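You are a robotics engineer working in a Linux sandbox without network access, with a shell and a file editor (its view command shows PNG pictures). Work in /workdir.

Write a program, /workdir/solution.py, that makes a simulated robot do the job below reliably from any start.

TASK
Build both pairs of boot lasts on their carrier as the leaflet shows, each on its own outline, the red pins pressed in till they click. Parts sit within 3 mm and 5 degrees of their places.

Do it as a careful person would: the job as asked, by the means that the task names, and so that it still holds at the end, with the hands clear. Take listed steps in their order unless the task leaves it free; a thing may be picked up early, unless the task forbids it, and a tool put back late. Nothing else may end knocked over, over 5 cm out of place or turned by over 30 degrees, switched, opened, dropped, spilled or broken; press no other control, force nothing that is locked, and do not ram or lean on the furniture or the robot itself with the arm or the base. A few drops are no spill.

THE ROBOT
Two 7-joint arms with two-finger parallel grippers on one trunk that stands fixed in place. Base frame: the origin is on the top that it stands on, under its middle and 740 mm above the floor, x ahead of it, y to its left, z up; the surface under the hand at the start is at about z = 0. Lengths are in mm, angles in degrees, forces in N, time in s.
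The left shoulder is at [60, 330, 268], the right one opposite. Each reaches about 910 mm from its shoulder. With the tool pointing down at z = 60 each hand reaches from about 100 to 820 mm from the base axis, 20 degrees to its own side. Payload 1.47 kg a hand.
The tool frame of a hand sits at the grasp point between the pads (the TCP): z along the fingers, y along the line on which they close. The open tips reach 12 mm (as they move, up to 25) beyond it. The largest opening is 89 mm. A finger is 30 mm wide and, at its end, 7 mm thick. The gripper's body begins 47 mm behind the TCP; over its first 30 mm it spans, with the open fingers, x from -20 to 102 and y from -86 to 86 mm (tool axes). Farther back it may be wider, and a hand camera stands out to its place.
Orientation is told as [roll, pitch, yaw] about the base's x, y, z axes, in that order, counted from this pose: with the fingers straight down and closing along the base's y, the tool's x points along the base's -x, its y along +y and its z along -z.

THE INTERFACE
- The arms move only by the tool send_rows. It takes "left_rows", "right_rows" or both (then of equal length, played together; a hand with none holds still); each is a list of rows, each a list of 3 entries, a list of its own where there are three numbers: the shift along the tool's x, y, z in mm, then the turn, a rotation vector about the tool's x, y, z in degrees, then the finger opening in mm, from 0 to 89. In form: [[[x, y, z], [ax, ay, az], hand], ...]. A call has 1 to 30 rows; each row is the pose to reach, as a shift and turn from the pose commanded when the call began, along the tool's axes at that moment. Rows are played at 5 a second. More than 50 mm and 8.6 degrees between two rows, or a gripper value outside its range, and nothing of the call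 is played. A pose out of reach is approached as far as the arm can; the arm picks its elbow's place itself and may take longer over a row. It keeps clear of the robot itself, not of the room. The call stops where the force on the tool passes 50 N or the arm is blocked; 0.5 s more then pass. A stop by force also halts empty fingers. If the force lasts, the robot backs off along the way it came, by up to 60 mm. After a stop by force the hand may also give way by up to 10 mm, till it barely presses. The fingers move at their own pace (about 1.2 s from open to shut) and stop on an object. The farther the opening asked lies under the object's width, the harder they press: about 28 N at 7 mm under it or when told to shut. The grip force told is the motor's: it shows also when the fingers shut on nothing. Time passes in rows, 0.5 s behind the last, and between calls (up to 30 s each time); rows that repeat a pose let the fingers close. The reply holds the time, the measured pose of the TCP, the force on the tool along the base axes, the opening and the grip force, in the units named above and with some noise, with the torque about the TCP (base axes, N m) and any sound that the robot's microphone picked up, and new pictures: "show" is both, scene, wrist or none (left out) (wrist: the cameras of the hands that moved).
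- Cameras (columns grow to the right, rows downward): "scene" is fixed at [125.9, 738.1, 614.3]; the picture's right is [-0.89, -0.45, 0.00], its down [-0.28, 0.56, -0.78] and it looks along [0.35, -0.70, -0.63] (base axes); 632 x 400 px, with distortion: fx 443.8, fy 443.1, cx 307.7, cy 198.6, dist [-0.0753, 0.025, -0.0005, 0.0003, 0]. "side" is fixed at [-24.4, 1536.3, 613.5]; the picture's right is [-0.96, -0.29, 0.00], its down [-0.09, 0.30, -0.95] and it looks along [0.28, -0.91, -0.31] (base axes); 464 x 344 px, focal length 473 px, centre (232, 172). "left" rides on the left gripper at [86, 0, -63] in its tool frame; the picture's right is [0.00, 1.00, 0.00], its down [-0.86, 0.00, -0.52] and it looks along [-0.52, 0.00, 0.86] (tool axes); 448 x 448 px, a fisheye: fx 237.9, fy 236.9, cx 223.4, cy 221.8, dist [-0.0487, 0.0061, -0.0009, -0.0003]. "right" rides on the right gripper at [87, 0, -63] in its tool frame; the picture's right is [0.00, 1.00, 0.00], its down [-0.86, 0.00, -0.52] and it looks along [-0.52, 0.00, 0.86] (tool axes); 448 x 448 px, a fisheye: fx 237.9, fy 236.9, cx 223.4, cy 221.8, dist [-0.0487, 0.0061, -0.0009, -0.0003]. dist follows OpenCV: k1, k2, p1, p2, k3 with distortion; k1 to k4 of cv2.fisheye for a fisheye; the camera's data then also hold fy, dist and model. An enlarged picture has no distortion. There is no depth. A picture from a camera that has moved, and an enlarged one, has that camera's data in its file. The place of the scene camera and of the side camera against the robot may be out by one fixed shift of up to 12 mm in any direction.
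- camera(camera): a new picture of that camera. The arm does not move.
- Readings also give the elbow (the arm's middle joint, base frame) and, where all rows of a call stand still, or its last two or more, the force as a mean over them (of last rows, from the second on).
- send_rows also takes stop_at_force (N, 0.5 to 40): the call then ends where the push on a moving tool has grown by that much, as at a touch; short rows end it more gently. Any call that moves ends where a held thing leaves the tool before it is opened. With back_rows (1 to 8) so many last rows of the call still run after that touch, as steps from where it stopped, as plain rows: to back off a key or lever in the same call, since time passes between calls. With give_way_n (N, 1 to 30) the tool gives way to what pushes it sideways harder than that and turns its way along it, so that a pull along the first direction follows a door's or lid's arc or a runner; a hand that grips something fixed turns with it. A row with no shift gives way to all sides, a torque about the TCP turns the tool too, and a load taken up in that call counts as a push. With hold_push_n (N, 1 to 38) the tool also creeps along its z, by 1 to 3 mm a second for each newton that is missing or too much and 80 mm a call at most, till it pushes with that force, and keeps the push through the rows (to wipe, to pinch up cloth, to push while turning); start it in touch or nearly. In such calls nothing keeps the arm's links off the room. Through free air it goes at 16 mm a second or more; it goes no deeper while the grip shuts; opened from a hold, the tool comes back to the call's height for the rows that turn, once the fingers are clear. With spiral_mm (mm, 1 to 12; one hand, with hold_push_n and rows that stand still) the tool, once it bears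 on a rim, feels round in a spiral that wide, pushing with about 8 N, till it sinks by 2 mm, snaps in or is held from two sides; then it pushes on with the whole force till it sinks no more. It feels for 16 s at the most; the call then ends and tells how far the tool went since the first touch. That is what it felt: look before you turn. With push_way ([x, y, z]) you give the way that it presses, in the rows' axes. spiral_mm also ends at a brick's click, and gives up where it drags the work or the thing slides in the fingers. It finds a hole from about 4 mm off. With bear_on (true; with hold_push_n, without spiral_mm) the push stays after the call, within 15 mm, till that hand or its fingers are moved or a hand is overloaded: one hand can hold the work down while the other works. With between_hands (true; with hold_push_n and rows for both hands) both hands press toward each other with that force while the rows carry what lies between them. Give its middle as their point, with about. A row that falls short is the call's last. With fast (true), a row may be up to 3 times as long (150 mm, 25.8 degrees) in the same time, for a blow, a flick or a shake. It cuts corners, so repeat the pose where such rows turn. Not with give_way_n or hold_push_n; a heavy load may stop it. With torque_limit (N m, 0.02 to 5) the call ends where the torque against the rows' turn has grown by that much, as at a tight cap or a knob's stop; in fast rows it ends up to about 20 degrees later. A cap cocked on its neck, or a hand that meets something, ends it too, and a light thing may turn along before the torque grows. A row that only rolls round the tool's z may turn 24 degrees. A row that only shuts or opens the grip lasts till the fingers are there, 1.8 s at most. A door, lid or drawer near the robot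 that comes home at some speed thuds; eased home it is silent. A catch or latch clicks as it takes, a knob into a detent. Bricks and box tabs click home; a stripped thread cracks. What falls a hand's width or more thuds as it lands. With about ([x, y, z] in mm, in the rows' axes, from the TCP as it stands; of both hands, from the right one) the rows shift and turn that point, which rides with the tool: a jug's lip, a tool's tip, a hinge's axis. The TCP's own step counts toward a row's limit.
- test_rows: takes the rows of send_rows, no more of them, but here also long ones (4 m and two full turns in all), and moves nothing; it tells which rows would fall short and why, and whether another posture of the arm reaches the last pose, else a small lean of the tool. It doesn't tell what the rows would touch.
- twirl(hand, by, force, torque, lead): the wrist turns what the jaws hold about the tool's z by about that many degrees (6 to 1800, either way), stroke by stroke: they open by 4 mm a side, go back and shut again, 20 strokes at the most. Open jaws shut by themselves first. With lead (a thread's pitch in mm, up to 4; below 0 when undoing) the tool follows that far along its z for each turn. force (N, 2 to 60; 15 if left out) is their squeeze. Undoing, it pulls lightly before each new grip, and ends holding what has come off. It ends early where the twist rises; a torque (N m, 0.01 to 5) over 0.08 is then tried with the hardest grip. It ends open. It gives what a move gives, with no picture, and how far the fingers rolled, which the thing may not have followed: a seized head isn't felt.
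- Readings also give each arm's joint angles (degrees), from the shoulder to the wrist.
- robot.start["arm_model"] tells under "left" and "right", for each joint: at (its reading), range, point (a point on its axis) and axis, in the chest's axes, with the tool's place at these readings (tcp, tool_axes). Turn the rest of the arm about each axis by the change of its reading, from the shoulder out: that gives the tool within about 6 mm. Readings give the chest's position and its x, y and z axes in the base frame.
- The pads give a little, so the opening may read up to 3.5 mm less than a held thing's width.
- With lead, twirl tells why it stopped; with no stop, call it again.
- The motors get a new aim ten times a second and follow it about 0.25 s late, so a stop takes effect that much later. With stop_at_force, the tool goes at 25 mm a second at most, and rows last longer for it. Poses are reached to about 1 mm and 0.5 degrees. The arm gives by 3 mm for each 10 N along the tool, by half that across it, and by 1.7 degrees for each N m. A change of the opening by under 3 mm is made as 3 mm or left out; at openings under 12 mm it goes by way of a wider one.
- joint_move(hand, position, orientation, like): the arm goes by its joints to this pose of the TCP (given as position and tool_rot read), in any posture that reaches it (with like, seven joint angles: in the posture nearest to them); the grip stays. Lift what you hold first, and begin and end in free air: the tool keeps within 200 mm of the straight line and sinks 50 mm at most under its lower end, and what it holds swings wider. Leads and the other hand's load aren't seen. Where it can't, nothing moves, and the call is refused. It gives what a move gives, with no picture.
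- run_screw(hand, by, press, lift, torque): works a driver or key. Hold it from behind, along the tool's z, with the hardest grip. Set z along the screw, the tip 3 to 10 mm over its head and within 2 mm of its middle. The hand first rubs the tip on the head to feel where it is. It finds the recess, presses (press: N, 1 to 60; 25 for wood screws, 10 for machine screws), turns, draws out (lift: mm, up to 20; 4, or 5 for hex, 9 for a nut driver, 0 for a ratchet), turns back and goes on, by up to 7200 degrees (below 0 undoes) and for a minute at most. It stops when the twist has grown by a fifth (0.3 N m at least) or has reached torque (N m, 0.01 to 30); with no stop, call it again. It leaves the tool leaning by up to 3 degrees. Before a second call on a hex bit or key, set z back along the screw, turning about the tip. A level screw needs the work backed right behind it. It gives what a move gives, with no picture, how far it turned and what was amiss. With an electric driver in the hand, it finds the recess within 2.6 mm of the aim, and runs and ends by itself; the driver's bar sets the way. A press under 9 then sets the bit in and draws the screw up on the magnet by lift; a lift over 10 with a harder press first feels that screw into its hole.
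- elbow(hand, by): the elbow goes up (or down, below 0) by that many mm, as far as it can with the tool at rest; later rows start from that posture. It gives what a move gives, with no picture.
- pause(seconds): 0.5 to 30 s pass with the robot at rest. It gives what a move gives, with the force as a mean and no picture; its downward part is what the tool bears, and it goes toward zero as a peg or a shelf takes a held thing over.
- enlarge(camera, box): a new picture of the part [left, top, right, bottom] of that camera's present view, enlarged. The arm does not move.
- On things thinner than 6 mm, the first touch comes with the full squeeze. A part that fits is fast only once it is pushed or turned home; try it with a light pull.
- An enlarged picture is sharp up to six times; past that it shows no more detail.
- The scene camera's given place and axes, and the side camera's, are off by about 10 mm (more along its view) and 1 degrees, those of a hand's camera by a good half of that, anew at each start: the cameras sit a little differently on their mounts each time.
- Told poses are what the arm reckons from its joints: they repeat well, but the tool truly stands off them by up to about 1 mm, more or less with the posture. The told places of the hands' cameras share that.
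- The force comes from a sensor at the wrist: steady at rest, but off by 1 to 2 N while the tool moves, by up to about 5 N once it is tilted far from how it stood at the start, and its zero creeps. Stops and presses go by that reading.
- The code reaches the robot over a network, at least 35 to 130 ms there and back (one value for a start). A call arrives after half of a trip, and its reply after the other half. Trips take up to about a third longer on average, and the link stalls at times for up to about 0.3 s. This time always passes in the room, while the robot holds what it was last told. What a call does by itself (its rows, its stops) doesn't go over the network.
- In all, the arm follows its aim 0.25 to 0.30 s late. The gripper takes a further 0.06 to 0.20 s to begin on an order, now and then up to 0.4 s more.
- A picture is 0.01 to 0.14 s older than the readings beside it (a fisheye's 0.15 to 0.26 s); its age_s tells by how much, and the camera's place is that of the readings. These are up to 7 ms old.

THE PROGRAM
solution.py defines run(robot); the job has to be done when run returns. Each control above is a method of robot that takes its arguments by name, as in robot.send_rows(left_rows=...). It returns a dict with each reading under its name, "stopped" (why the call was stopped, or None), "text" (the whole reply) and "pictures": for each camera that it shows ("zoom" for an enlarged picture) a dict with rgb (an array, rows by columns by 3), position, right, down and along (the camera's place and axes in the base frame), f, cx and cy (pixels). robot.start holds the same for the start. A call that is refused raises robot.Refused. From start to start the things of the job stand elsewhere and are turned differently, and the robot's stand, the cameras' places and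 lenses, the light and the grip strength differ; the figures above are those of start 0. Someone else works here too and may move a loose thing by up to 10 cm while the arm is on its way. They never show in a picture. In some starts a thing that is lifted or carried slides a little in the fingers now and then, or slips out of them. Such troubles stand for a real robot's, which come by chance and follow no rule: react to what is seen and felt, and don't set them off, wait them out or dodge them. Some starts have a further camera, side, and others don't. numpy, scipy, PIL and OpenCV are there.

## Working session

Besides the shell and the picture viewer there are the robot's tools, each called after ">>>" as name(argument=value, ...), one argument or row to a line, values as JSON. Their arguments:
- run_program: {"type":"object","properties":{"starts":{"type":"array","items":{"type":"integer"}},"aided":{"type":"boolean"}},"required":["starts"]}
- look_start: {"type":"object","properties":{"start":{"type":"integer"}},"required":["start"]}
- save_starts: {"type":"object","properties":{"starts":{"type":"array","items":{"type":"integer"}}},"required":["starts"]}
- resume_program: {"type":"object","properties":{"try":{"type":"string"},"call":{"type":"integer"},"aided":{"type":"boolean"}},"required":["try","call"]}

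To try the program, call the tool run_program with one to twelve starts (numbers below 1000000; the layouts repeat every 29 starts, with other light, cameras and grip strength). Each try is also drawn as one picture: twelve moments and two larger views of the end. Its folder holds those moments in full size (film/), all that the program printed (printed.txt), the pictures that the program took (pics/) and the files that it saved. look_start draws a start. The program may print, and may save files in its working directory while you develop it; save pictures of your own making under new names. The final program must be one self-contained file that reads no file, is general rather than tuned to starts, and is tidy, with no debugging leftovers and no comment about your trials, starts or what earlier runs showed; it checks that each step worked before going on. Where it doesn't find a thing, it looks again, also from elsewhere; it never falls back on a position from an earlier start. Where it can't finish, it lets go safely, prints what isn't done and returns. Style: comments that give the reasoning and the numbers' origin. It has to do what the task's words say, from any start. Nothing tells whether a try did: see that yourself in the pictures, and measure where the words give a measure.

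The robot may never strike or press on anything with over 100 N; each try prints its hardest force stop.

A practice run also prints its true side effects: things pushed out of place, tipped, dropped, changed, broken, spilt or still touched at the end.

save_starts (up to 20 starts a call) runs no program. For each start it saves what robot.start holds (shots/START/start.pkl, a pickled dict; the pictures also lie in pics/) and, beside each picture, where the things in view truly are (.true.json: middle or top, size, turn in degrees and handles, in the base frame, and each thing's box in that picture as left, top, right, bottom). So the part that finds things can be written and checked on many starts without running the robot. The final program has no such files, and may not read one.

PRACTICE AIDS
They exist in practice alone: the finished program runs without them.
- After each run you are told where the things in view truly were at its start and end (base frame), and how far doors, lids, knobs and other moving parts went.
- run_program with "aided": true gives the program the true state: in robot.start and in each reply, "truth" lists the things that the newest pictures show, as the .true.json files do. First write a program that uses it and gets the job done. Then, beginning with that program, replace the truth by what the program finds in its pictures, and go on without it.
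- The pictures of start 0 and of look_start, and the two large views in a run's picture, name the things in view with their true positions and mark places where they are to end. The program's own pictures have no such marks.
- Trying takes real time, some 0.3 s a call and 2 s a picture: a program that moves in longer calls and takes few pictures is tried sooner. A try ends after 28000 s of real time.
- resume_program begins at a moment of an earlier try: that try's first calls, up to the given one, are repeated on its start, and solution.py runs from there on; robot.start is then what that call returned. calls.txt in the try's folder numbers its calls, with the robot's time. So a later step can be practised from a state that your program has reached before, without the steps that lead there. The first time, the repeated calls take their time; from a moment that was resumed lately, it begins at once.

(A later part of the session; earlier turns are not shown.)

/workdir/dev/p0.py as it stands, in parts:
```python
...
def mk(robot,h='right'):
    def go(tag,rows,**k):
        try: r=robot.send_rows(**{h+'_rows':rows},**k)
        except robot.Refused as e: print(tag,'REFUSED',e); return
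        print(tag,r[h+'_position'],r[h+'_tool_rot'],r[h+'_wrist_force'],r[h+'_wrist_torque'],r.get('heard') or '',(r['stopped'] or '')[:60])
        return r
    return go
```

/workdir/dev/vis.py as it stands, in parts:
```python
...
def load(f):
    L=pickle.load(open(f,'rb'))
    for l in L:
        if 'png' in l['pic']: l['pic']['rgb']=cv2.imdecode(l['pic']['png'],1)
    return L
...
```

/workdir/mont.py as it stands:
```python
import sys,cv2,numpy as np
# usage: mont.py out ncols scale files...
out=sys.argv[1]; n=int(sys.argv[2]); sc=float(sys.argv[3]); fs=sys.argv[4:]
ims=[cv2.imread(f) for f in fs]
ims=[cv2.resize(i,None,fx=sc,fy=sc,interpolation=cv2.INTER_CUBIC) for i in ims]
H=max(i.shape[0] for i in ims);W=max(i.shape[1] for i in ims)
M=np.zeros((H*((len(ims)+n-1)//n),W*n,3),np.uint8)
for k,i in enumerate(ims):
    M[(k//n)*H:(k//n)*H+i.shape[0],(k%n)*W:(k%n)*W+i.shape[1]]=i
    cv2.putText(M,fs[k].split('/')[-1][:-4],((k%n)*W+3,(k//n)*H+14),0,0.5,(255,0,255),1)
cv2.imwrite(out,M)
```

```bash
cd /workdir && sed -n 331,700p src/e_job.py
```

```text
                    ways.append(self.fitting(arm, *task, grasp.hold, grasp.width, 2))
                    bench.loose.append(part)
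                outlooks[key] = min((way[0] for way in ways), default=np.inf)
            return cost + outlooks.get(key, 0)

        options = []
        for part in parts:
            # What has fallen on the carrier goes first, as it may be in the way.
            wait = 0 if bench.on_carrier(part.centre, 10) else 50
            for frame in alike(shape, part.frame):
                for grasp in self.grasps[shape]:
                    tool = frame @ inv(grasp.hold)
                    if lean(tool) < STEEPEST and abs(tool[2, 1]) < 0.7:
                        options += [(grasp.cost + lean_cost(tool) + 4 * tool[2, 1] ** 2
                                     + arm.strain(tool) + 0.1 * (arm is not self.arm) + wait,
                                     arm, part, tool, grasp) for arm in self.arms]
        return cheapest(options, surcharge)

    def approach(self, part, tool, grasp):
        """(Cost, opening) for coming down on the part: 9 mm to spare a side, or 4 if cramped."""
        return cheapest([(0, min(grasp.width + 18, OPEN)), (1, grasp.width + 8)],
                        lambda opening: self.bench.hindrance(tool, [grasp.width, opening], part))

    def pick(self, parts, task):
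        """Takes one of the parts."""
        for _ in range(3):
            cost, *choice = self.choose_grasp(parts, task)
            if not choice:
                raise Setback("the fingers cannot get at the part")
            arm, part, tool, grasp = choice
            log("grasp", cost, arm.side, part.frame, "tool", tool, "hold", grasp.hold, grasp.width)
            part.frame = tool @ grasp.hold
            opening = self.approach(part, tool, grasp)[1]
            self.bench.letdowns.append(tool)    # until it has worked
            self.use(arm)
            arm.opening = min(opening + 20, OPEN)
            over = raised(self.above(backed_off(tool, 45)), 8)
            self.travel(over)
            self.locate(part, 12)
            if close(part.frame @ inv(grasp.hold), tool, 5, 6):
                break
            self.bench.letdowns.pop()
        else:
            raise Setback("the part does not keep its place")
        arm.opening = opening
        self.close_on(part, grasp)
        self.bench.letdowns.pop()

    def locate(self, part, margin):
        standing = part.shape.kind == "pin" and tilt(part.frame) < 3
        spread = (5, 5, 0.7, 0.5, 0.5, 0.1) if standing else (5, 5, 4, 3, 3, 5)
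        view = self.arm.zoom(part.cloud, margin)
        if not (self.refit(view, part, spread, 4) or self.refit(view, part, spread, 9)):
            self.lose(part)
            raise Setback("the part is not where it was")

    def close_on(self, part, grasp):
        arm, tool = self.arm, part.frame @ inv(grasp.hold)
        near = backed_off(tool, 45)
        try:
            if not arm.play(arm.way(arm.tool, near, 5) + arm.way(near, tool, 5) + [tool],
                            stop_at_force=TOUCH):
                arm.move(raised(arm.tool, 1))
            self.locate(part, 6)
            # A little short will do, as where a finger rests on a tray's rim.
            if not close(part.frame @ inv(grasp.hold), arm.tool, 4 if grasp.width < 20 else 8, 12):
                raise Setback("the fingers did not get round the part")
            opening = arm.opening
            arm.set_fingers(0)
            log("gripped", grasp.width, arm.width)
            if abs(arm.width - grasp.width) > 5:
                arm.set_fingers(opening)
                self.lose(part)
                raise Setback("the fingers did not close on the part")
        except Setback:
            arm.move(backed_off(arm.tool, 45))
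            raise
        self.bench.loose.remove(part)
        self.bench.held, self.hold, self.grip = part, inv(arm.tool) @ part.frame, arm.width

    def lay_down(self):
        """Sets the held part on the bare table, as nearly upright as this grip allows."""
        arm, bench, part = self.arm, self.bench, self.bench.held
        ways = layings(part.shape, self.hold, self.grip)[:4]
        if not ways:    # then just as it hangs in the upright hand
            tool = upright((0, 0, 0), 0)
            ways = [(0, raised(tool, max(26, -lowest(part.shape, tool @ self.hold))))]
        spots = sorted(bench.free_spots(part.shape.radius + 10), key=lambda spot: spot[0]
                       + arm.strain(upright(spot[1], 0)) + norm(spot[1] - bench.carrier.centre) / 200)
        options = []
        for rank, (_, spot) in enumerate(spots[:20]):
            for (cost, tool), yaw in product(ways, range(0, 360, 30)):
                tool = pose(spot, (0, 0, yaw)) @ tool
                options.append((cost + rank / 20 + arm.strain(tool)
                                + abs(wrapped(arm.wrist_at(tool))) / 200, tool))
        cost, *choice = cheapest(
            options, lambda tool: bench.hindrance(tool, [min(self.grip + 18, OPEN)], part))
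        if not choice:
            raise Setback("there is no room to lay the part down")
        tool, = choice
        log("lay", cost, tool, "part", tool @ self.hold)
        bench.letdowns.append(tool)
        self.travel(self.above(tool))
        near = raised(tool, 8)
        arm.play(arm.way(arm.tool, near, 5) + arm.way(near, raised(tool, -6), 1.5), stop_at_force=4)
        log("laid", inv(tool) @ arm.tool)
        if arm.tool[2, 3] - tool[2, 3] > 25:
            raise Setback("the part did not come down to the table")
        bench.letdowns.pop()
        self.let_go(16)

    def let_go(self, by):
        arm, part = self.arm, self.bench.held
        part.frame = arm.tool @ self.hold
        self.lose(part)
        arm.set_fingers(self.grip + by)
        arm.move(backed_off(arm.tool, 45), 20)

    # ------------------------------------------------------------ fitting

    def aim(self, kind, seat, height, ahead=0, aside=0):
        """The tool pose that puts the held part that far from its home."""
        home = self.home(kind, seat)
        if kind == "pin":       # it keeps its turn about its own axis
            spin = wrapped(heading(self.arm.tool @ self.hold) - heading(home))
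            return home @ pose((ahead, aside, height), (0, 0, spin)) @ inv(self.hold)
        return home @ pose((ahead, aside, height)) @ inv(self.hold)

    def height_of(self, frame, kind, seat):
        """How far above its home a part stands."""
        centre = self.parts[kind, seat].centre
        return (moved(frame, centre) - moved(self.home(kind, seat), centre))[2]

    def enter(self, kind, seat):
        """Starts the held part on its peg or in its slot. Returns False if this grip won't do."""
        arm, entry, slack = self.arm, ENTRY[kind], SLACK[kind]
        for ahead, aside in ((0, 0), *FEELERS):
            cost, tool = self.fitting(arm, kind, seat, self.hold, self.grip, 0)
            if cost == np.inf:
                return False
            self.look_at_seat(kind, seat, tool)
            arm.travel(self.aim(kind, seat, entry + 12, slack), arm.tool[2, 3])
            before = self.hold
            self.look_at_held()
            if not close(before, self.hold, 3, 4):
                continue
            top, inside = (self.aim(kind, seat, entry + height, slack + ahead, aside)
                           for height in (7, -7))
            free = arm.play(arm.way(arm.tool, top, 3) + arm.way(top, inside, 1.5) + [inside],
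                            stop_at_force=TOUCH)
            self.look_at_held()     # caught on the rim, it may swing in the grip at little force
            log("in", inv(self.home(kind, seat)) @ arm.tool @ self.hold, arm.read("wrist_force"))
            if free and close(arm.tool, self.aim(kind, seat, entry - 7, slack), 3.5, 4):
                return True
            arm.move(raised(arm.tool, 25), 5)
        raise Setback("the part does not find its way in")

    def sink(self, kind, seat):
        """Slides the held part down till it rests, and lets go."""
        arm, slack = self.arm, SLACK[kind]
        # With a slanting grip the hand may not get that far, and a pin drops the rest of the way.
        tool = self.fitting(arm, kind, seat, self.hold, self.grip, 0)[1]
        short = self.height_of(tool @ self.hold, kind, seat)
        # The instep block clears the forepart's step, 9 high, only while it bears on the heel.
        back = -1 if kind == "instep block" else slack
        for count, (ahead, aside) in enumerate(FEELERS):
            height = self.height_of(arm.tool @ self.hold, kind, seat)
            stations = [(height + 2 * bool(count), back + ahead, aside, 4),
                        (min(height, 16), back + ahead, aside, 4), (5, back + ahead, aside, 2),
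                        (2, slack, 0, 1), (-8, slack, 0, 1.5)]
            frames = [arm.tool]
            for level, *offset, step in stations:
                level = max(level, short) if short > 1 else level
                frames += arm.way(frames[-1], self.aim(kind, seat, level, *offset), step)
            arm.play(frames[1:], stop_at_force=TOUCH + 1.5 * count)
            log("sunk", inv(self.home(kind, seat)) @ arm.tool @ self.hold, arm.read("wrist_force"))
            if self.height_of(arm.tool @ self.hold, kind, seat) < max(short, CATCH * (kind == "pin")) + 4:
                return self.let_go(8)
        raise Setback("the part does not go down")

    def seated(self, kind, seat):
        """The part that stands in this seat, at whatever height, or None."""
        shape, home = self.parts[kind, seat], self.home(kind, seat)
        self.arm.opening = max(self.arm.opening, 50)
        self.travel(upright(np.r_[moved(home, PRESS_AT[kind])[:2], 150], heading(home)))
        view = self.arm.zoom(moved(raised(home, 5), shape.corners), 14)
        best, best_share = None, GOOD_FIT
        # The narrow search keeps to the part's edge where the printed outline runs beside it.
        for height, search in product(range(0, int(ENTRY[kind]), 4), (1.5, 4)):
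            frame, share = fit(view, shape, home @ pose((SLACK[kind], 0, height)),
                               search * np.array([0.5, 0.5, 1, 0.6, 0.6, 0.4]), search,
                               self.bench.things())
            if share > best_share and norm((frame - home)[:2] @ np.r_[shape.centre, 1]) < 5:
                best, best_share = Thing(shape, frame), share
        log("seated", best_share, best and inv(home) @ best.frame, self.link.snaps)
        return best

    def settle(self, kind, seat):
        """Checks that the part is home, pressing it if need be. Returns it if it is stuck."""
        bench = self.bench
        for presses in range(3):
            part = self.seated(kind, seat)
            if not part:
                return None
            height = self.height_of(part.frame, kind, seat)
            pins = sum(thing.shape is part.shape for thing in bench.built.values())
            if height < 3 and (kind != "pin" or self.link.snaps > pins or presses):
                bench.built[kind, seat] = part
                self.last_seen.pop(part.shape, None)
                return None
            if presses == 2 or kind == "instep block" and 5 < height < 12:      # on the step
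                return part
            self.press(kind, raised(self.home(kind, seat), height))

    def press(self, kind, frame):
        """Pushes on the part with the shut fingertips: a pin harder by steps till it snaps in."""
        arm, snaps = self.arm, self.link.snaps
        arm.set_fingers(0)
        touch = upright(moved(frame, PRESS_AT[kind]) + (0, 0, fingertip(0)), heading(frame))
        near = raised(touch, 4)
        arm.play(arm.way(arm.tool, near, 5) + arm.way(near, raised(touch, -8), 1), stop_at_force=3)
        # Under load the arm yields sideways too, which would cock the pin; so the tool gives way.
        for force in (8, 14, 20, 25, 30, 34, 38, 38) if kind == "pin" else (8, 16):
            arm.play([arm.tool] * 6, hold_push_n=force, give_way_n=1.5)
            log("pressed", force, inv(touch) @ arm.tool, arm.read("wrist_force"), self.link.snaps - snaps)
            if self.link.snaps > snaps or not close(arm.tool, touch, 20, 8):
                break
        arm.play([arm.tool] * 6, hold_push_n=1, give_way_n=1.5)
        arm.move(raised(arm.tool, 30))

    def build(self, kind, seat):
        """One try at one seat; it may get no further than turning the part over."""
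        bench, shape, stuck = self.bench, self.parts[kind, seat], None
        place = moved(self.home(kind, seat), shape.centre)
        if shape in self.last_seen and norm((self.last_seen[shape] - place)[:2]) < 30:
            stuck = self.settle(kind, seat)
            if (kind, seat) in bench.built:
                return
        if stuck:
            bench.loose.append(stuck)
            try:
                self.pick([stuck], (kind, seat))
            finally:
                if stuck is not bench.held:
                    self.lose(stuck)
        else:
            self.search(shape)
            self.pick([part for part in bench.loose if part.shape is shape], (kind, seat))
            if not self.enter(kind, seat):
                self.travel(self.above(self.arm.tool))
                self.look_at_held()
                return self.lay_down()
        self.sink(kind, seat)
        self.settle(kind, seat)

    def attempt(self, name, step, *arguments):
        try:
            step(*arguments)
            return True
        except Setback as setback:
            log("SETBACK", name, setback)
            if self.bench.held and (isinstance(setback, Slipped) or self.arm.width < 3):
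                self.bench.held.frame = self.arm.tool @ self.hold
                self.lose(self.bench.held)
            return False

    def work(self):
        bench = self.bench
        for arm in self.arms:
            self.use(arm)
            if not any(self.attempt("calibration", self.calibrate) for _ in range(4)):
                return
            # The trays flank the carrier.
            self.attempt("survey", self.survey, bench.carrier.centre + (-60, 290 * arm.sign, 0), 0)
        tries = Counter()
        while True:
            todo = [task for task in self.parts if task not in bench.built]
            due = [task for task in todo if task[0] == todo[0][0] and tries[task] < TRIES]
            if not due:
                return
            tries[due[0]] += 1
            name = self.parts[due[0]].name
            log("=====", due[0], name, tries[due[0]])
            self.attempt(name, self.build, *due[0])
            for _ in range(4):
                if bench.held:
                    self.attempt(name, self.lay_down)
            if bench.held:
                return


def run(robot):
    job = Job(robot)
    job.work()
    job.attempt("parking", job.park)
    for task, shape in job.parts.items():
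        if task not in job.bench.built:
            print(f"Not done: the {shape.name} of last {task[1] + 1}")
            break
```

```bash
cd /workdir && ls; ls dev; ls shots | head -60 | tr '\n' ' '; ls shots/6/pics; cat dev/p0.py; python3 mont.py /tmp/m.png 3 1 shots/6/pics/*scene.png shots/7/pics/*scene.png shots/13/pics/*scene.png shots/1/pics/*scene.png shots/3/pics/*scene.png shots/9/pics/*scene.png
```

```text
data
dev
mk.sh
mont.py
pics
runs
shots
sm.sh
solution.py
src
start0
cal0.py
cal1.py
cal2.py
cal3.py
debug.py
e1.py
e2.py
e3.py
e4.py
e5.py
explib.py
fit1.py
fit2.py
fit3.py
lib.py
model.py
p0.py
p1.py
t1.py
t2.py
t3.py
t4.py
t5.py
t6.py
tri.py
vis.py
vw.py
0 1 10 11 12 13 14 15 16 17 18 19 2 20 21 22 23 24 25 26 27 28 29 3 30 31 32 33 34 35 36 37 38 39 4 40 41 42 43 44 45 46 47 5 6 64 7 8 9 000_left.json
000_left.png
000_left.true.json
000_right.json
000_right.png
000_right.true.json
000_scene.json
000_scene.png
000_scene.true.json
000_side.json
000_side.png
000_side.true.json
import numpy as np
Z=[0,0,0]
def mk(robot,h='right'):
    def go(tag,rows,**k):
        try: r=robot.send_rows(**{h+'_rows':rows},**k)
        except robot.Refused as e: print(tag,'REFUSED',e); return
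        print(tag,r[h+'_position'],r[h+'_tool_rot'],r[h+'_wrist_force'],r[h+'_wrist_torque'],r.get('heard') or '',(r['stopped'] or '')[:60])
        return r
    return go
```

View /tmp/m.png

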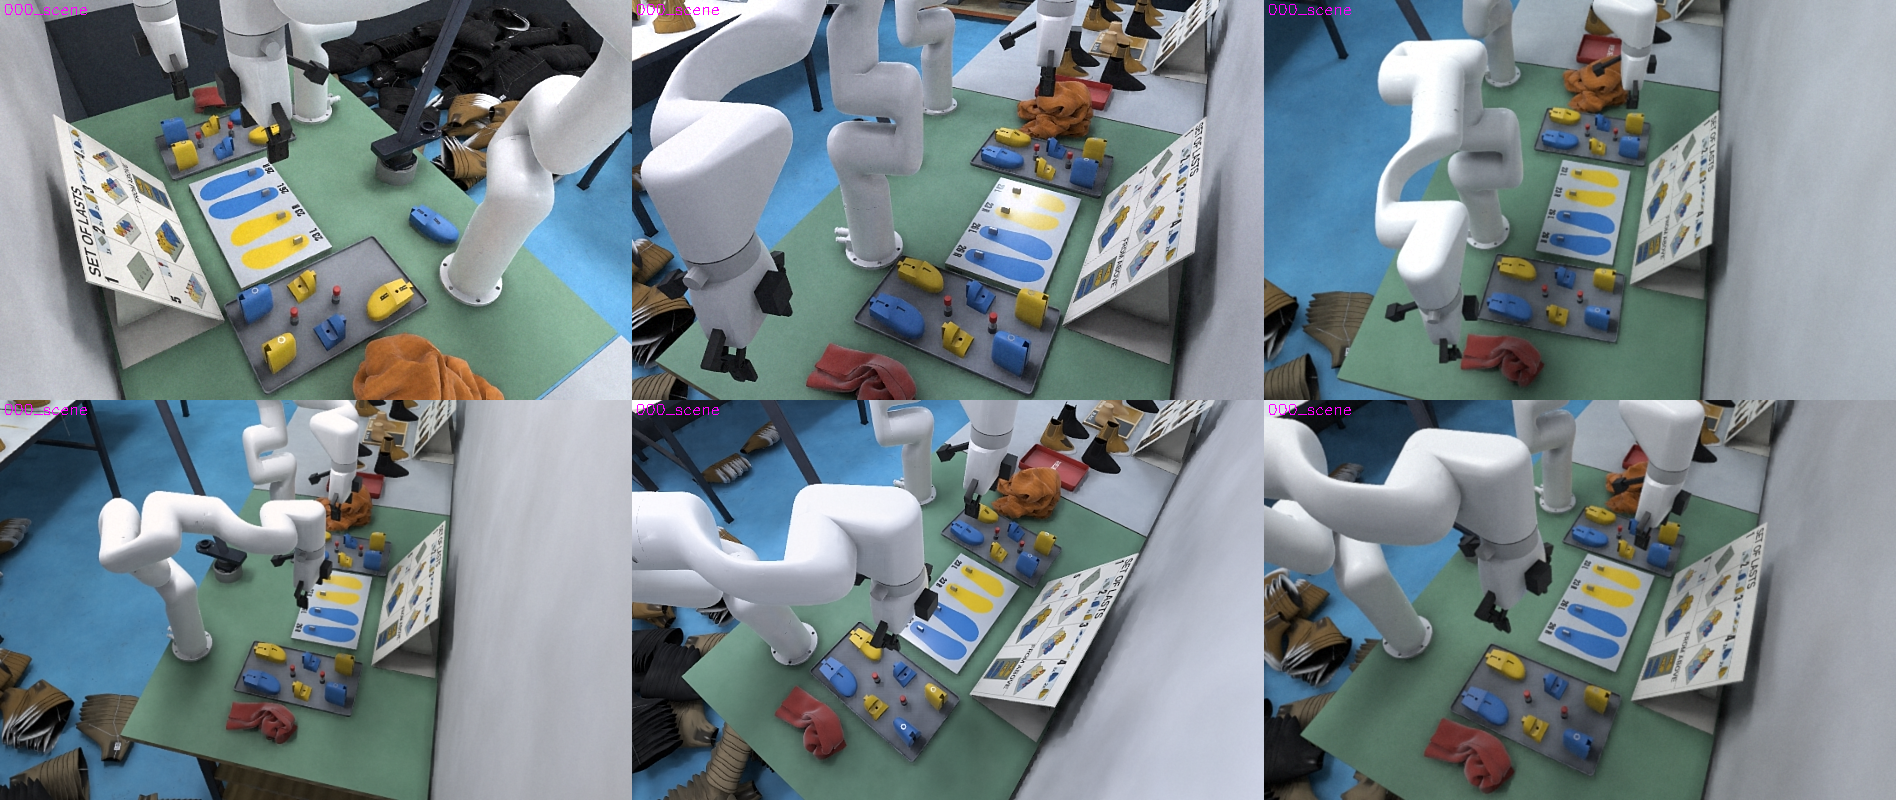

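```bash
cd /workdir && python3 - <<'E'
import json,glob
d=json.load(open('shots/6/pics/000_scene.true.json'))
print(type(d)); 
L=d if isinstance(d,list) else d.get('things',d)
for t in L: print(str(t)[:230])
E
```

```text
<class 'dict'>
{'name': 'last carrier', 'centre': [372.0, -37.0, 14.0], 'size': [330.0, 210.0, 28.0], 'yaw': -90.0, 'tilt': 0, 'foot_top_z': [0.0, 28.0], 'box': [189, 156, 332, 291]}
{'name': 'yellow heel piece', 'centre': [469.0, 288.0, 42.0], 'size': [54.0, 40.0, 74.0], 'yaw': 3.0, 'tilt': 0, 'foot_top_z': [5.0, 79.0], 'box': [261, 333, 297, 374]}
{'name': 'yellow left forepart', 'centre': [226.0, -277.0, 25.0], 'size': [102.0, 54.0, 41.0], 'yaw': 2.0, 'tilt': 0, 'foot_top_z': [5.0, 46.0], 'box': [248, 124, 279, 144]}
{'name': 'yellow instep block', 'centre': [369.0, 184.0, 27.0], 'size': [51.0, 47.0, 44.0], 'yaw': 3.0, 'tilt': 0, 'foot_top_z': [5.0, 49.0], 'box': [286, 270, 316, 304]}
{'name': 'yellow heel piece', 'centre': [453.0, -278.0, 42.0], 'size': [54.0, 40.0, 74.0], 'yaw': -3.0, 'tilt': 0, 'foot_top_z': [5.0, 79.0], 'box': [170, 140, 199, 171]}
{'name': 'yellow right forepart', 'centre': [242.0, 292.0, 25.0], 'size': [102.0, 54.0, 41.0], 'yaw': -2.0, 'tilt': 0, 'foot_top_z': [5.0, 46.0], 'box': [366, 278, 413, 321]}
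{'name': 'yellow instep block', 'centre': [351.0, -384.0, 27.0], 'size': [51.0, 47.0, 44.0], 'yaw': -3.0, 'tilt': 0, 'foot_top_z': [5.0, 49.0], 'box': [200, 115, 221, 138]}
{'name': 'blue heel piece', 'centre': [466.0, 184.0, 42.0], 'size': [60.0, 44.0, 74.0], 'yaw': 1.0, 'tilt': 0, 'foot_top_z': [5.0, 79.0], 'box': [236, 284, 273, 325]}
{'name': 'blue left forepart', 'centre': [233.0, -385.0, 26.0], 'size': [116.0, 59.0, 43.0], 'yaw': 0.0, 'tilt': 3, 'foot_top_z': [1.0, 51.0], 'box': [229, 108, 241, 126]}
{'name': 'blue instep block', 'centre': [369.0, 291.0, 27.0], 'size': [51.0, 50.0, 43.0], 'yaw': 1.0, 'tilt': 0, 'foot_top_z': [5.0, 49.0], 'box': [313, 314, 346, 352]}
{'name': 'blue heel piece', 'centre': [449.0, -383.0, 42.0], 'size': [60.0, 44.0, 74.0], 'yaw': -4.0, 'tilt': 0, 'foot_top_z': [5.0, 79.0], 'box': [160, 117, 189, 148]}
{'name': 'blue right forepart', 'centre': [42.0, 191.0, 21.0], 'size': [116.0, 59.0, 43.0], 'yaw': 102.0, 'tilt': 0, 'foot_top_z': [0.0, 43.0], 'box': [408, 205, 459, 244]}
{'name': 'blue instep block', 'centre': [352.0, -278.0, 27.0], 'size': [51.0, 50.0, 43.0], 'yaw': -4.0, 'tilt': 0, 'foot_top_z': [5.0, 49.0], 'box': [213, 136, 234, 161]}
{'name': 'red lock pin', 'centre': [327.0, 238.0, 28.0], 'size': [14.0, 14.0, 47.0], 'yaw': 90.0, 'tilt': 0, 'foot_top_z': [5.0, 52.0], 'box': [333, 286, 340, 298]}
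{'name': 'red lock pin', 'centre': [417.0, 238.0, 28.0], 'size': [14.0, 14.0, 47.0], 'yaw': 90.0, 'tilt': 0, 'foot_top_z': [5.0, 52.0], 'box': [290, 307, 298, 320]}
{'name': 'red lock pin', 'centre': [310.0, -331.0, 28.0], 'size': [14.0, 14.0, 47.0], 'yaw': 89.0, 'tilt': 0, 'foot_top_z': [5.0, 52.0], 'box': [228, 121, 233, 132]}
```

```bash
cd /workdir && python3 - <<'E'
import json,glob,numpy as np
names=set()
for s in range(29):
    T={}
    for f in glob.glob(f'shots/{s}/pics/*.true.json'):
        d=json.load(open(f))
        for t in d['things']: T[(t['name'],tuple(t['centre']))]=t; names.add(t['name'])
    c=[t for t in T.values() if 'carrier' in t['name']][0]
    a=np.radians(c['yaw']+90); R=np.array([[np.cos(a),np.sin(a)],[-np.sin(a),np.cos(a)]])
    odd=[]
    for t in T.values():
        if t is c: continue
        l=R@(np.array(t['centre'][:2])-c['centre'][:2])
        dy=(t['yaw']-c['yaw']-90+180)%360-180
        if 'pin' in t['name']: dy=0
        if t['tilt']>8 or abs(dy)>15 or not(190<abs(l[1])<380) or abs(l[0])>170: odd.append(f"{t['name']}@{t['centre'][:2]} y{t['yaw']} t{t['tilt']}")
    print(s,len(T),c['centre'][:2],c['yaw']+90,odd)
print(names)
E
```

```text
0 16 [395.0, 71.0] 250.0 ['yellow heel piece@[580.0, 361.0] y-5.0 t0', 'yellow left forepart@[268.0, -157.0] y-10.0 t0', 'yellow instep block@[466.0, 272.0] y-5.0 t0', 'yellow heel piece@[490.0, -206.0] y-15.0 t0', 'yellow right forepart@[355.0, 395.0] y-10.0 t0', 'yellow instep block@[367.0, -288.0] y-15.0 t0', 'blue heel piece@[563.0, 258.0] y-7.0 t0', 'blue left forepart@[252.0, -264.0] y-12.0 t3', 'blue instep block@[480.0, 377.0] y-7.0 t0', 'blue heel piece@[463.0, -308.0] y-16.0 t0', 'blue right forepart@[348.0, 289.0] y-11.0 t0', 'blue instep block@[391.0, -185.0] y-16.0 t0', 'red lock pin@[432.0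, 330.0] y82.0 t0', 'red lock pin@[522.0, 319.0] y82.0 t0', 'red lock pin@[339.0, -227.0] y77.0 t0']
1 16 [406.0, -1.0] 11.0 []
2 16 [278.0, -139.0] -84.0 ['yellow heel piece@[485.0, 177.0] y2.0 t0', 'yellow left forepart@[242.0, -394.0] y5.0 t0', 'yellow instep block@[383.0, 75.0] y2.0 t0', 'yellow heel piece@[468.0, -384.0] y0.0 t0', 'yellow right forepart@[258.0, 184.0] y-3.0 t0', 'yellow instep block@[371.0, -495.0] y0.0 t0', 'blue heel piece@[481.0, 73.0] y0.0 t0', 'blue left forepart@[253.0, -501.0] y3.0 t3', 'blue instep block@[384.0, 181.0] y0.0 t0', 'blue heel piece@[469.0, -489.0] y-1.0 t0', 'blue right forepart@[264.0, 78.0] y-4.0 t0', 'blue instep block@[368.0, -389.0] y-1.0 t0', 'red lock pin@[342.0, 129.0] y89.0 t0', 'red lock pin@[432.0, 127.0] y89.0 t0', 'red lock pin@[328.0, -443.0] y92.0 t0']
3 16 [400.0, -17.0] -7.0 []
4 16 [351.0, -52.0] 108.0 ['yellow heel piece@[482.0, 277.0] y6.0 t0', 'yellow left forepart@[264.0, -283.0] y8.0 t0', 'yellow instep block@[387.0, 168.0] y6.0 t0', 'yellow heel piece@[489.0, -261.0] y3.0 t0', 'yellow right forepart@[255.0, 270.0] y1.0 t0', 'yellow instep block@[398.0, -377.0] y3.0 t0', 'blue heel piece@[484.0, 172.0] y4.0 t0', 'blue left forepart@[281.0, -389.0] y6.0 t3', 'blue instep block@[382.0, 274.0] y4.0 t0', 'blue heel piece@[496.0, -366.0] y2.0 t0', 'blue right forepart@[268.0, 164.0] y0.0 t0', 'blue instep block@[389.0, -271.0] y2.0 t0', 'red lock pin@[343.0, 220.0] y93.0 t0', 'red lock pin@[433.0, 224.0] y93.0 t0', 'red lock pin@[353.0, -328.0] y95.0 t0']
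5 16 [395.0, -18.0] 7.0 []
6 16 [372.0, -37.0] 0.0 ['blue right forepart@[42.0, 191.0] y102.0 t0']
7 16 [364.0, -217.0] -14.0 []
8 16 [317.0, -29.0] 101.0 ['yellow heel piece@[465.0, 314.0] y12.0 t0', 'yellow left forepart@[315.0, -280.0] y12.0 t0', 'yellow instep block@[382.0, 196.0] y12.0 t0', 'yellow heel piece@[539.0, -243.0] y7.0 t0', 'yellow right forepart@[240.0, 281.0] y7.0 t0', 'yellow instep block@[456.0, -365.0] y7.0 t0', 'blue heel piece@[478.0, 211.0] y10.0 t0', 'blue left forepart@[339.0, -385.0] y10.0 t3', 'blue instep block@[365.0, 301.0] y10.0 t0', 'blue heel piece@[552.0, -347.0] y6.0 t0', 'blue right forepart@[264.0, 178.0] y6.0 t0', 'blue instep block@[440.0, -260.0] y6.0 t0', 'red lock pin@[332.0, 242.0] y99.0 t0', 'red lock pin@[421.0, 256.0] y99.0 t0', 'red lock pin@[407.0, -319.0] y99.0 t0']
9 16 [416.0, 34.0] 10.0 []
10 16 [386.0, 26.0] -2.0 []
11 16 [389.0, -43.0] 0.0 []
12 16 [329.0, -72.0] -82.0 ['yellow heel piece@[521.0, 232.0] y-3.0 t0', 'yellow left forepart@[224.0, -332.0] y1.0 t0', 'yellow instep block@[409.0, 140.0] y-3.0 t0', 'yellow heel piece@[451.0, -338.0] y-4.0 t0', 'yellow right forepart@[296.0, 261.0] y-8.0 t0', 'yellow instep block@[346.0, -442.0] y-4.0 t0', 'blue heel piece@[506.0, 129.0] y-5.0 t0', 'blue left forepart@[228.0, -439.0] y-1.0 t3', 'blue instep block@[421.0, 246.0] y-5.0 t0', 'blue heel piece@[444.0, -443.0] y-5.0 t0', 'blue right forepart@[291.0, 155.0] y-9.0 t0', 'blue instep block@[350.0, -336.0] y-5.0 t0', 'red lock pin@[374.0, 198.0] y84.0 t0', 'red lock pin@[464.0, 188.0] y84.0 t0', 'red lock pin@[307.0, -387.0] y88.0 t0']
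13 16 [337.0, -263.0] -13.0 []
14 16 [340.0, 5.0] 260.0 ['yellow heel piece@[502.0, 338.0] y8.0 t0', 'yellow left forepart@[253.0, -235.0] y8.0 t0', 'yellow instep block@[410.0, 227.0] y8.0 t0', 'yellow heel piece@[479.0, -211.0] y3.0 t0', 'yellow right forepart@[275.0, 324.0] y3.0 t0', 'yellow instep block@[389.0, -327.0] y3.0 t0', 'blue heel piece@[507.0, 234.0] y6.0 t0', 'blue left forepart@[271.0, -341.0] y6.0 t3', 'blue instep block@[401.0, 333.0] y6.0 t0', 'blue heel piece@[486.0, -315.0] y2.0 t0', 'blue right forepart@[291.0, 218.0] y2.0 t0', 'blue instep block@[378.0, -222.0] y2.0 t0', 'red lock pin@[364.0, 277.0] y95.0 t0', 'red lock pin@[454.0, 284.0] y95.0 t0', 'red lock pin@[342.0, -279.0] y95.0 t0']
15 16 [395.0, -33.0] -10.0 []
16 16 [408.0, 19.0] 10.0 []
17 16 [323.0, -34.0] -73.0 ['yellow heel piece@[546.0, 263.0] y-4.0 t0', 'yellow left forepart@[249.0, -253.0] y-6.0 t0', 'yellow instep block@[433.0, 172.0] y-4.0 t0', 'yellow heel piece@[473.0, -286.0] y-11.0 t0', 'yellow right forepart@[321.0, 294.0] y-9.0 t0', 'yellow instep block@[357.0, -376.0] y-11.0 t0', 'blue heel piece@[530.0, 159.0] y-6.0 t0', 'blue left forepart@[240.0, -360.0] y-8.0 t3', 'blue instep block@[446.0, 278.0] y-6.0 t0', 'blue heel piece@[454.0, -389.0] y-12.0 t0', 'blue right forepart@[315.0, 188.0] y-10.0 t0', 'blue instep block@[374.0, -272.0] y-12.0 t0', 'red lock pin@[399.0, 230.0] y83.0 t0', 'red lock pin@[488.0, 219.0] y83.0 t0', 'red lock pin@[324.0, -318.0] y81.0 t0']
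18 16 [401.0, -5.0] -4.0 []
19 16 [404.0, -20.0] -6.0 []
20 16 [411.0, 22.0] 10.0 []
21 16 [415.0, -7.0] 10.0 []
22 16 [350.0, -116.0] 92.0 ['yellow heel piece@[527.0, 167.0] y-5.0 t0', 'yellow left forepart@[229.0, -361.0] y2.0 t0', 'yellow instep block@[412.0, 79.0] y-5.0 t0', 'yellow heel piece@[456.0, -363.0] y-3.0 t0', 'yellow right forepart@[303.0, 204.0] y-10.0 t0', 'yellow instep block@[353.0, -469.0] y-3.0 t0', 'blue heel piece@[509.0, 65.0] y-7.0 t0', 'blue left forepart@[235.0, -469.0] y0.0 t3', 'blue instep block@[427.0, 184.0] y-7.0 t0', 'blue heel piece@[451.0, -467.0] y-4.0 t0', 'blue right forepart@[294.0, 98.0] y-11.0 t0', 'blue instep block@[355.0, -362.0] y-4.0 t0', 'red lock pin@[379.0, 138.0] y82.0 t0', 'red lock pin@[468.0, 125.0] y82.0 t0', 'red lock pin@[313.0, -415.0] y89.0 t0']
23 16 [388.0, -19.0] -6.0 []
24 16 [364.0, -186.0] -6.0 []
25 16 [306.0, -106.0] 89.0 ['yellow heel piece@[532.0, 239.0] y-3.0 t0', 'yellow left forepart@[254.0, -323.0] y1.0 t0', 'yellow instep block@[421.0, 146.0] y-3.0 t0', 'yellow heel piece@[481.0, -330.0] y-4.0 t0', 'yellow right forepart@[306.0, 266.0] y-8.0 t0', 'yellow instep block@[376.0, -433.0] y-4.0 t0', 'blue heel piece@[518.0, 136.0] y-5.0 t0', 'blue left forepart@[258.0, -431.0] y-1.0 t3', 'blue instep block@[432.0, 252.0] y-5.0 t0', 'blue heel piece@[473.0, -435.0] y-5.0 t0', 'blue right forepart@[303.0, 160.0] y-9.0 t0', 'blue instep block@[380.0, -327.0] y-5.0 t0', 'red lock pin@[385.0, 204.0] y84.0 t0', 'red lock pin@[475.0, 195.0] y84.0 t0', 'red lock pin@[337.0, -379.0] y88.0 t0']
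26 16 [387.0, -121.0] -13.0 []
27 16 [383.0, 46.0] 4.0 []
28 16 [290.0, -4.0] -87.0 ['yellow heel piece@[494.0, 356.0] y4.0 t0', 'yellow left forepart@[267.0, -204.0] y5.0 t0', 'yellow instep block@[395.0, 251.0] y4.0 t0', 'yellow heel piece@[494.0, -192.0] y0.0 t0', 'yellow right forepart@[267.0, 356.0] y-1.0 t0', 'yellow instep block@[398.0, -303.0] y0.0 t0', 'blue heel piece@[493.0, 251.0] y2.0 t0', 'blue left forepart@[280.0, -310.0] y3.0 t3', 'blue instep block@[394.0, 357.0] y2.0 t0', 'blue heel piece@[496.0, -297.0] y-1.0 t0', 'blue right forepart@[276.0, 251.0] y-2.0 t0', 'blue instep block@[394.0, -197.0] y-1.0 t0', 'red lock pin@[353.0, 304.0] y91.0 t0', 'red lock pin@[443.0, 305.0] y91.0 t0', 'red lock pin@[354.0, -252.0] y92.0 t0']
{'blue left forepart', 'blue heel piece', 'blue right forepart', 'yellow heel piece', 'last carrier', 'yellow right forepart', 'red lock pin', 'blue instep block', 'yellow left forepart', 'yellow instep block'}
```

```bash
cd /workdir && ls -d runs/02*; for d in runs/02[0-4]*; do echo == $d; head -c 2500 $d/printed.txt; done; ls runs/024*| head; grep -n "^20[3-9]\|^21[0-2]" runs/019_start1/log.txt | cut -c1-200
```

```text
runs/020_start1
runs/021_start1
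runs/022_start1
runs/023_start1
runs/024_start6
== runs/020_start1
still [433.1, -38.0, 109.5] [-0.3, -0.5, -169.9] [0.0, 0.1, -1.1] [0.02, 0.05, -0.02]  
62 [433.0, -37.7, 105.5] [-0.3, -0.5, -169.9] [-0.2, 0.0, -1.1] [0.02, 0.02, -0.02]  
58 [432.9, -38.0, 101.2] [-0.3, -0.5, -169.9] [0.1, 0.2, -1.2] [-0.01, 0.06, -0.03]  
54 [433.0, -38.1, 97.1] [-0.3, -0.5, -169.9] [0.2, -0.5, -0.9] [0.09, 0.05, -0.02]  
50 [433.1, -38.0, 93.1] [-0.3, -0.5, -169.9] [0.0, -0.1, -1.1] [0.02, 0.02, -0.01]  
46 [433.2, -37.7, 89.0] [-0.3, -0.5, -169.9] [0.4, -0.1, -1.0] [0.0, 0.08, 0.0]  
42 [433.2, -37.8, 85.1] [-0.3, -0.5, -169.9] [0.2, 0.2, -0.9] [-0.03, 0.05, -0.01]  
38 [433.0, -37.8, 81.6] [-0.2, -0.5, -169.9] [0.0, -0.2, -1.0] [0.03, 0.03, -0.01]  
34 [433.3, -37.8, 77.5] [-0.3, -0.5, -169.9] [0.2, -0.1, -1.1] [0.02, 0.06, -0.01]  
30 [433.3, -37.5, 73.2] [-0.3, -0.5, -169.9] [0.0, 0.0, -0.9] [-0.01, 0.03, -0.01]  
26 [433.1, -37.5, 69.2] [-0.3, -0.5, -169.9] [0.1, -0.1, -0.9] [0.01, 0.05, -0.01]  
22 [432.7, -37.7, 65.3] [-0.3, -0.5, -169.9] [-0.2, -0.1, -0.7] [0.02, 0.0, -0.02]  
18 [432.9, -37.7, 61.0] [-0.3, -0.5, -169.9] [0.2, -0.1, -1.4] [0.02, 0.05, 0.0]  
14 [433.0, -37.5, 58.0] [-0.3, -0.5, -169.9] [0.1, -0.4, -1.0] [0.06, 0.03, -0.01]  
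10 [433.0, -37.5, 53.6] [-0.3, -0.5, -169.9] [0.1, -0.3, -1.3] [0.05, 0.04, -0.01]  
6 [433.3, -38.0, 49.0] [-0.3, -0.5, -169.9] [0.1, 0.0, -1.2] [0.0, 0.06, 0.0]  
2 [433.2, -37.9, 45.2] [-0.3, -0.5, -169.9] [-0.2, 0.1, -0.8] [-0.02, 0.0, 0.0]  
-2 [433.3, -38.1, 43.1] [-0.3, -0.4, -169.9] [-0.3, -0.2, 2.4] [-0.01, 0.01, -0.01]  
== runs/021_start1
-0.8,0 [432.3, -37.9, 49.1] [-0.3, -0.5, -169.9] [0.3, 0.0, -1.1] [0.01, 0.04, -0.02]  
   up [432.8, -37.9, 109.8] [-0.3, -0.5, -169.9] [0.2, 0.0, -1.4] [0.0, 0.07, -0.01]  
-1.6,0 [431.7, -38.4, 49.0] [-0.3, -0.5, -169.9] [0.2, 0.1, -1.2] [0.0, 0.01, -0.01]  
   up [433.8, -37.7, 109.5] [-0.3, -0.5, -169.9] [-0.3, 0.1, -1.0] [0.03, 0.04, -0.01]  
-1.2,0.8 [431.8, -38.6, 49.3] [-0.3, -0.5, -169.9] [0.1, 0.1, -1.2] [0.0, 0.06, -0.02]  
   up [433.5, -38.0, 109.8] [-0.3, -0.5, -169.9] [-0.3, 0.2, -0.8] [0.03, 0.06, -0.03]  
-1.2,-0.8 [431.6, -37.9, 49.3] [-0.3, -0.5, -169.9] [0.0, 0.1, -1.0] [-0.01, 0.02, -0.01]  
   up [433.3, -38.3, 109.4] [-0.3, -0.5, -169.9] [0.0, -0.1, -1.2] [0.05, 0.05, -0.03]  
-2.4,0 [431.3, -38.6, 50.1] [-0.2, -0.3, -169.9] [3.1, -0.4, -0.1] [0.06, -0.02, 0.01]  
   up [433.3, -38.5, 109.6] [-0.3, -0.5, -169.9] [-0.1, 0.3, -1.1] [0.0, 0.04, -0.04]  
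0,0 [432.9, -38.1, 49.1] [-0.3, -0.5, -169.9] [0.2, 0.0, -0.9] [0.01, 0.05, -0.01]  
   up [433.0, -38.1, 109.5] [-0.3, -0.5, -169.9] [0.0, -0.1, -1.1] [0.01, 0.03, -0.02]  
0,0.8 [432.7, -38.4, 49.1] [-0.3, -0.5, -169.9] [0.0, 0.7, -0.6] [0.0, 0.05, -0.04]  
   up [433.1, -38.2, 109.1] [-0.2, -0.5, -169.9] [0.3, -0.1, -1.2] [0.02, 0.07, -0.01]  
0,-0.8 [433.0, -37.4, 49.6] [-0.2, -0.5, -169.9] [0.3, 0.0, -0.8] [0.0, 0.07, -0.01]  
   up [433.5, -38.0, 109.7] [-0.3, -0.5, -169.9] [-0.1, 0.1, -0.8] [0.02, 0.03, -0.02]  
0.8,0 [433.6, -37.7, 49.1] [-0.3, -0.5, -169.9] [0.1, 0.3, -0.6] [-0.02, 0.05, -0.02]  
   up [433.0, -38.1, 109.6] [-0.3, -0.4, -169.9] [0.2, -0.1, -0.9] [0.02, 0.06, -0.03]  
0.8,0.4 [433.6, -37.5, 88.1] [-0.3, -0.4, -170.0] [-0.2, 0.3, -1.8] [0.04, -0.05, -0.05]  stopped in row 9 (right hand): the force on the tool changed
== runs/022_start1
still [433.0, -38.0, 109.6] [-0.3, -0.5, -169.9] [0.0, 0.1, -1.2] [0.02, 0.04, -0.02]  
1.3,0.5 [434.8, -37.6, 94.5] [-0.3, -0.3, -170.0] [0.8, 0.7, -1.0] [0.05, -0.05, -0.06]  stopped in row 7 (right hand): the force on the tool changed
back [432.7, -38.0, 96.0] [-0.2, -0.1, -169.9] [2.6, 0.1, 0.3] [-0.02, -0.12, -0.01]  
on [435.4, -37.1, 93.0] [-0.5, 0.6, -169.9] [1.7, 0.5, -0.2] [0.04, -0.08, -0.03]  stopped in row 5 (right hand): the force on the tool changed
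back [434.4, -37.5, 93.7] [-0.4, 0.7, -170.0] [2.6, 0.2, 0.2] [-0.04, -0.14, -0.02]  
on [437.5, -36.5, 90.4] [-0.7, 1.3, -170.0] [2.0, 0.0, 0.0] [0.09, -0.08, -0.01]  stopped in row 5 (right hand): the force on the tool changed
== runs/023_start1
1.3,0.5 [434.8, -38.1, 91.5] [-0.3, -0.4, -170.0] [0.2, 0.0, -1.8] [0.05, -0.03, -0.04]  stopped in row 8 (right hand): the force on the tool changed
open [434.8, -38.0, 91.5] [-0.2, -0.4, -169.9] [0.1, -0.2, 0.4] [0.03, 0.02, -0.01]  
up [434.9, -38.3, 136.8] [-0.3, -0.3, -169.9] [0.2, -0.5, 0.0] [0.07, 0.03, -0.01]  
shut [419.1, -41.6, 136.5] [-0.2, -0.2, -169.6] [0.5, -0.3, 0.1] [0.05, 0.07, -0.01]  
down [419.6, -41.4, 121.4] [-0.2, -0.2, -169.6] [0.9, 0.0, 0.8] [0.02, 0.04, 0.0]  stopped in row 7 (right hand): the force on the tool changed
push8 [418.7, -41.5, 117.1] [-0.1, -0.7, -169.5] [-1.1, -1.8, 6.5] [0.04, 0.14, 0.01]  
push16 [418.5, -41.9, 109.1] [0.2, -2.4, -169.4] [-0.8, -0.5, 14.2] [-0.07, 0.22, 0.01]  
push24 [420.1, -41.1, 108.1] [1.4, -5.3, -169.7] [1.7, -0.1, 24.1] [-0.13, 0.31, 0.0]  
ease [416.3, -44.0, 108.6] [1.6, -6.3, -169.7] [0.2, 0.0, 0.7] [0.06, 0.04, -0.03]  
up [422.3, -41.4, 168.7] [1.6, -6.4, -169.8] [0.8, 0.1, 0.3] [0.0, 0.1, -0.01]  
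== runs/024_start6
left [-74.1, -6.0, 35.7, 116.9, 3.9, 68.1, 49.9] right [377.7, -76.3, 149.5] [-0.2, -0.4, 180.0] [26.8, -5.8, 11.5, 137.1, 2.1, 48.9, 36.9]
   (0, 0, -77) right hand would fall short: row 2, 3 (row 2: the arm would meet the other arm; short by 28.0 mm and 0.0 degrees; no clear posture reaches the last pose from here; it does with the tool turned by [15.0, 3.0, 0.0] degrees about the
   (0, 0, 103) every row is in reach
   (0, 20, 103) right hand would fall short: row 2, 3 (row 2: the arm would meet the other arm; short by 141.0 mm and 0.0 degrees; no clear posture reaches the last pose from here; it does with the tool turned by [15.0, 3.0, 0.0] degrees about th
   (0, -20, 103) every row is in reach
   (0, 20, -77) every row is in reach
   (0, -20, -77) right hand would fall short: row 2, 3 (row 2: the arm would meet the other arm; short by 141.0 mm and 0.0 degrees; no clear posture reaches the last pose from here; it does with the tool turned by [29.0, 7.0, 0.0] degrees about th
   (0, 40, -77) right hand would fall short: row 3 (row 3: the arm would meet the robot's body; short by 72.0 mm and 0.0 degrees; another posture of the arm reaches the last pose)
   (0, -40, -77) right hand would fall short: row 1, 2, 3 (row 1: the arm would meet the other arm; short by 26.0 mm and 11.0 degrees; no clear posture reaches the last pose from here)
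left [-86.6, -0.7, 13.6, 112.4, 0.2, 68.5, 17.1] right [377.7, -76.5, 149.5] [-0.2, -0.5, -180.0] [26.8, -5.8, 11.5, 137.1, 2.1, 48.9, 36.8]
   (0, 0, -77) right hand would fall short: row 2, 3 (row 2: the arm would meet the other arm; short by 29.0 mm and 0.0 degrees; no clear posture reaches the last pose from here; it does with the tool turned by [15.0, 3.0, 0.0] degrees about the
   (0, 0, 103) every row is in reach
   (0, 20, 103) right hand would fall short: row 2, 3 (row 2: the arm would meet the other arm; short by 111.0 mm and 0.0 degrees; no clear posture reaches the last pose from here; it does with the tool turned by [8.0, 12.0, -4.0] degrees about t
   (0, -20, 103) every row is in reach
   (0, 20, -77) every row is in reach
   (0, -20, -77) right hand would fall short: row 2, 3 (row 2: the arm would meet the other arm; short by 111.0 mm and 0.0 degrees; no clear posture reaches the last pose from here; it does with the tool turned by [25.0, -15.0, 7.0] degrees about 
   (0, 40, -77) right hand would fall short: row 3 (row 3: the arm would meet the robot's body; short by 73.0 mm and 0.0 degrees; another posturcalls.txt
film
film.png
pics
printed.txt
solution.py
200:204  373.4    fit blue left forepart 0.91 [-0.1 -0.  -0.1]r[-0. -0. -0.]
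201:204  373.4 hold [-34.4   0.1 -31.2]r[-0.4 -0.2  0.1] 55.60
202:206  377.6    fit blue left forepart 0.86 [ 0. -0. -0.]r[0.  0.  0.1]
203:206  377.6 hold [-34.3   0.  -31.2]r[-0.3 -0.2  0.2] 55.60
204:206  377.6 in [-0.1 -0.2 66.4]r[-0.   0.3 -0.1] [-0.1  0.1 -1.1]
205:207  380.8    STOP stopped in row 13 (right hand): the force on the tool changed by as much as was asked; the
206:207  380.8 sunk [ 0.6 -0.1 32.8]r[ 0.1 -0.2  0.3] [ 0.2  0.  -1. ]
207:208  382.8    STOP stopped in row 7 (right hand): the force on the tool changed by as much as was asked; the 
208:208  382.8 sunk [ 3.5  0.6 27.9]r[ 0.2 -0.3 -0.3] [ 1.1 -0.4 -1.7]
209:209  384.5    STOP stopped in row 6 (right hand): the force on the tool changed by as much as was asked; the 
210:209  384.5 sunk [ 3.7  0.5 27.6]r[ 0.1 -0.   0.1] [ 2.3  0.9 -1.1]
211:210  386.4    STOP stopped in row 7 (right hand): the force on the tool changed by as much as was asked; the 
212:210  386.4 sunk [ 3.9  0.5 27. ]r[ 0.2 -0.6 -0.3] [ 1.4 -0.1 -1.3]
213:211  388.3    STOP stopped in row 7 (right hand): the force on the tool changed by as much as was asked; the 
214:211  388.3 sunk [ 4.2  0.3 26.6]r[ 0.2 -0.6 -0.1] [ 0.9 -0.1 -1.1]
215:211  388.3 SETBACK blue left forepart the part does not go down
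216:211  388.3 lay 6.49 [211.1 -82.   31.1]r[-179.7    0.2   59.8] part [ 193.6 -111.7    0. ]r[ 0.  0. 60.]
217:212  392.4    J right [37.8, -29.9, 21.4, 159.6, 14.2, 49.7, -12.5] [211.4, -82.4, 133.4] [-0.3, -0.2, -120.2]
```

```bash
cd /workdir && cat runs/022_start1/solution.py | tail -14; cat dev/p0.py > solution.py; cat >> solution.py <<'E'

def run(robot):
    go=mk(robot)
    go('jam',[[[1.3,-0.5,4*k],Z,0] for k in range(1,16)],stop_at_force=4)
    for i in range(3): go('back',[[[-1.5,0,0],Z,0]]*3)
    go('wig',[[[0,0,0],[0,0,a],0] for a in (1.5,1.5,-1.5,-1.5,1.5,1.5,-1.5,-1.5,0,0,0)])
    go('on',[[[0,0,2*k],Z,0] for k in range(1,10)],stop_at_force=4)
    go('on',[[[0,0,2*k],Z,0] for k in range(1,10)],stop_at_force=4)
E
```

```text
    go=mk(robot)
    for dx,dy in ((1.3,.5),(1.6,-.5),(1.8,.5)):
        r0=go('still',[[Z,Z,0]])
        r=go(f'{dx},{dy}',[[[dx,dy,0],Z,0]]+[[[dx,dy,z],Z,0] for z in range(4,41,4)],stop_at_force=6)
        r=go('back',[[[-dx-1.8,-dy,0],Z,0]]*3)
        n=int(r['right_position'][2]-49)
        r=go('on',[[[0,0,z],Z,0] for z in range(3,n,3)],stop_at_force=8)
        if r['stopped']:
            r=go('back',[[[-2,0,0],Z,0]]*3)
            n=int(r['right_position'][2]-49)
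            r=go('on',[[[0,0,z],Z,0] for z in range(3,n,3)],stop_at_force=8)
            break
        n=109.5-r['right_position'][2]
        r=go('   up',[[[0,0,-z],Z,0] for z in np.linspace(0,n,14)]+[[[1.8,0,-n],Z,0]],stop_at_force=6)
```

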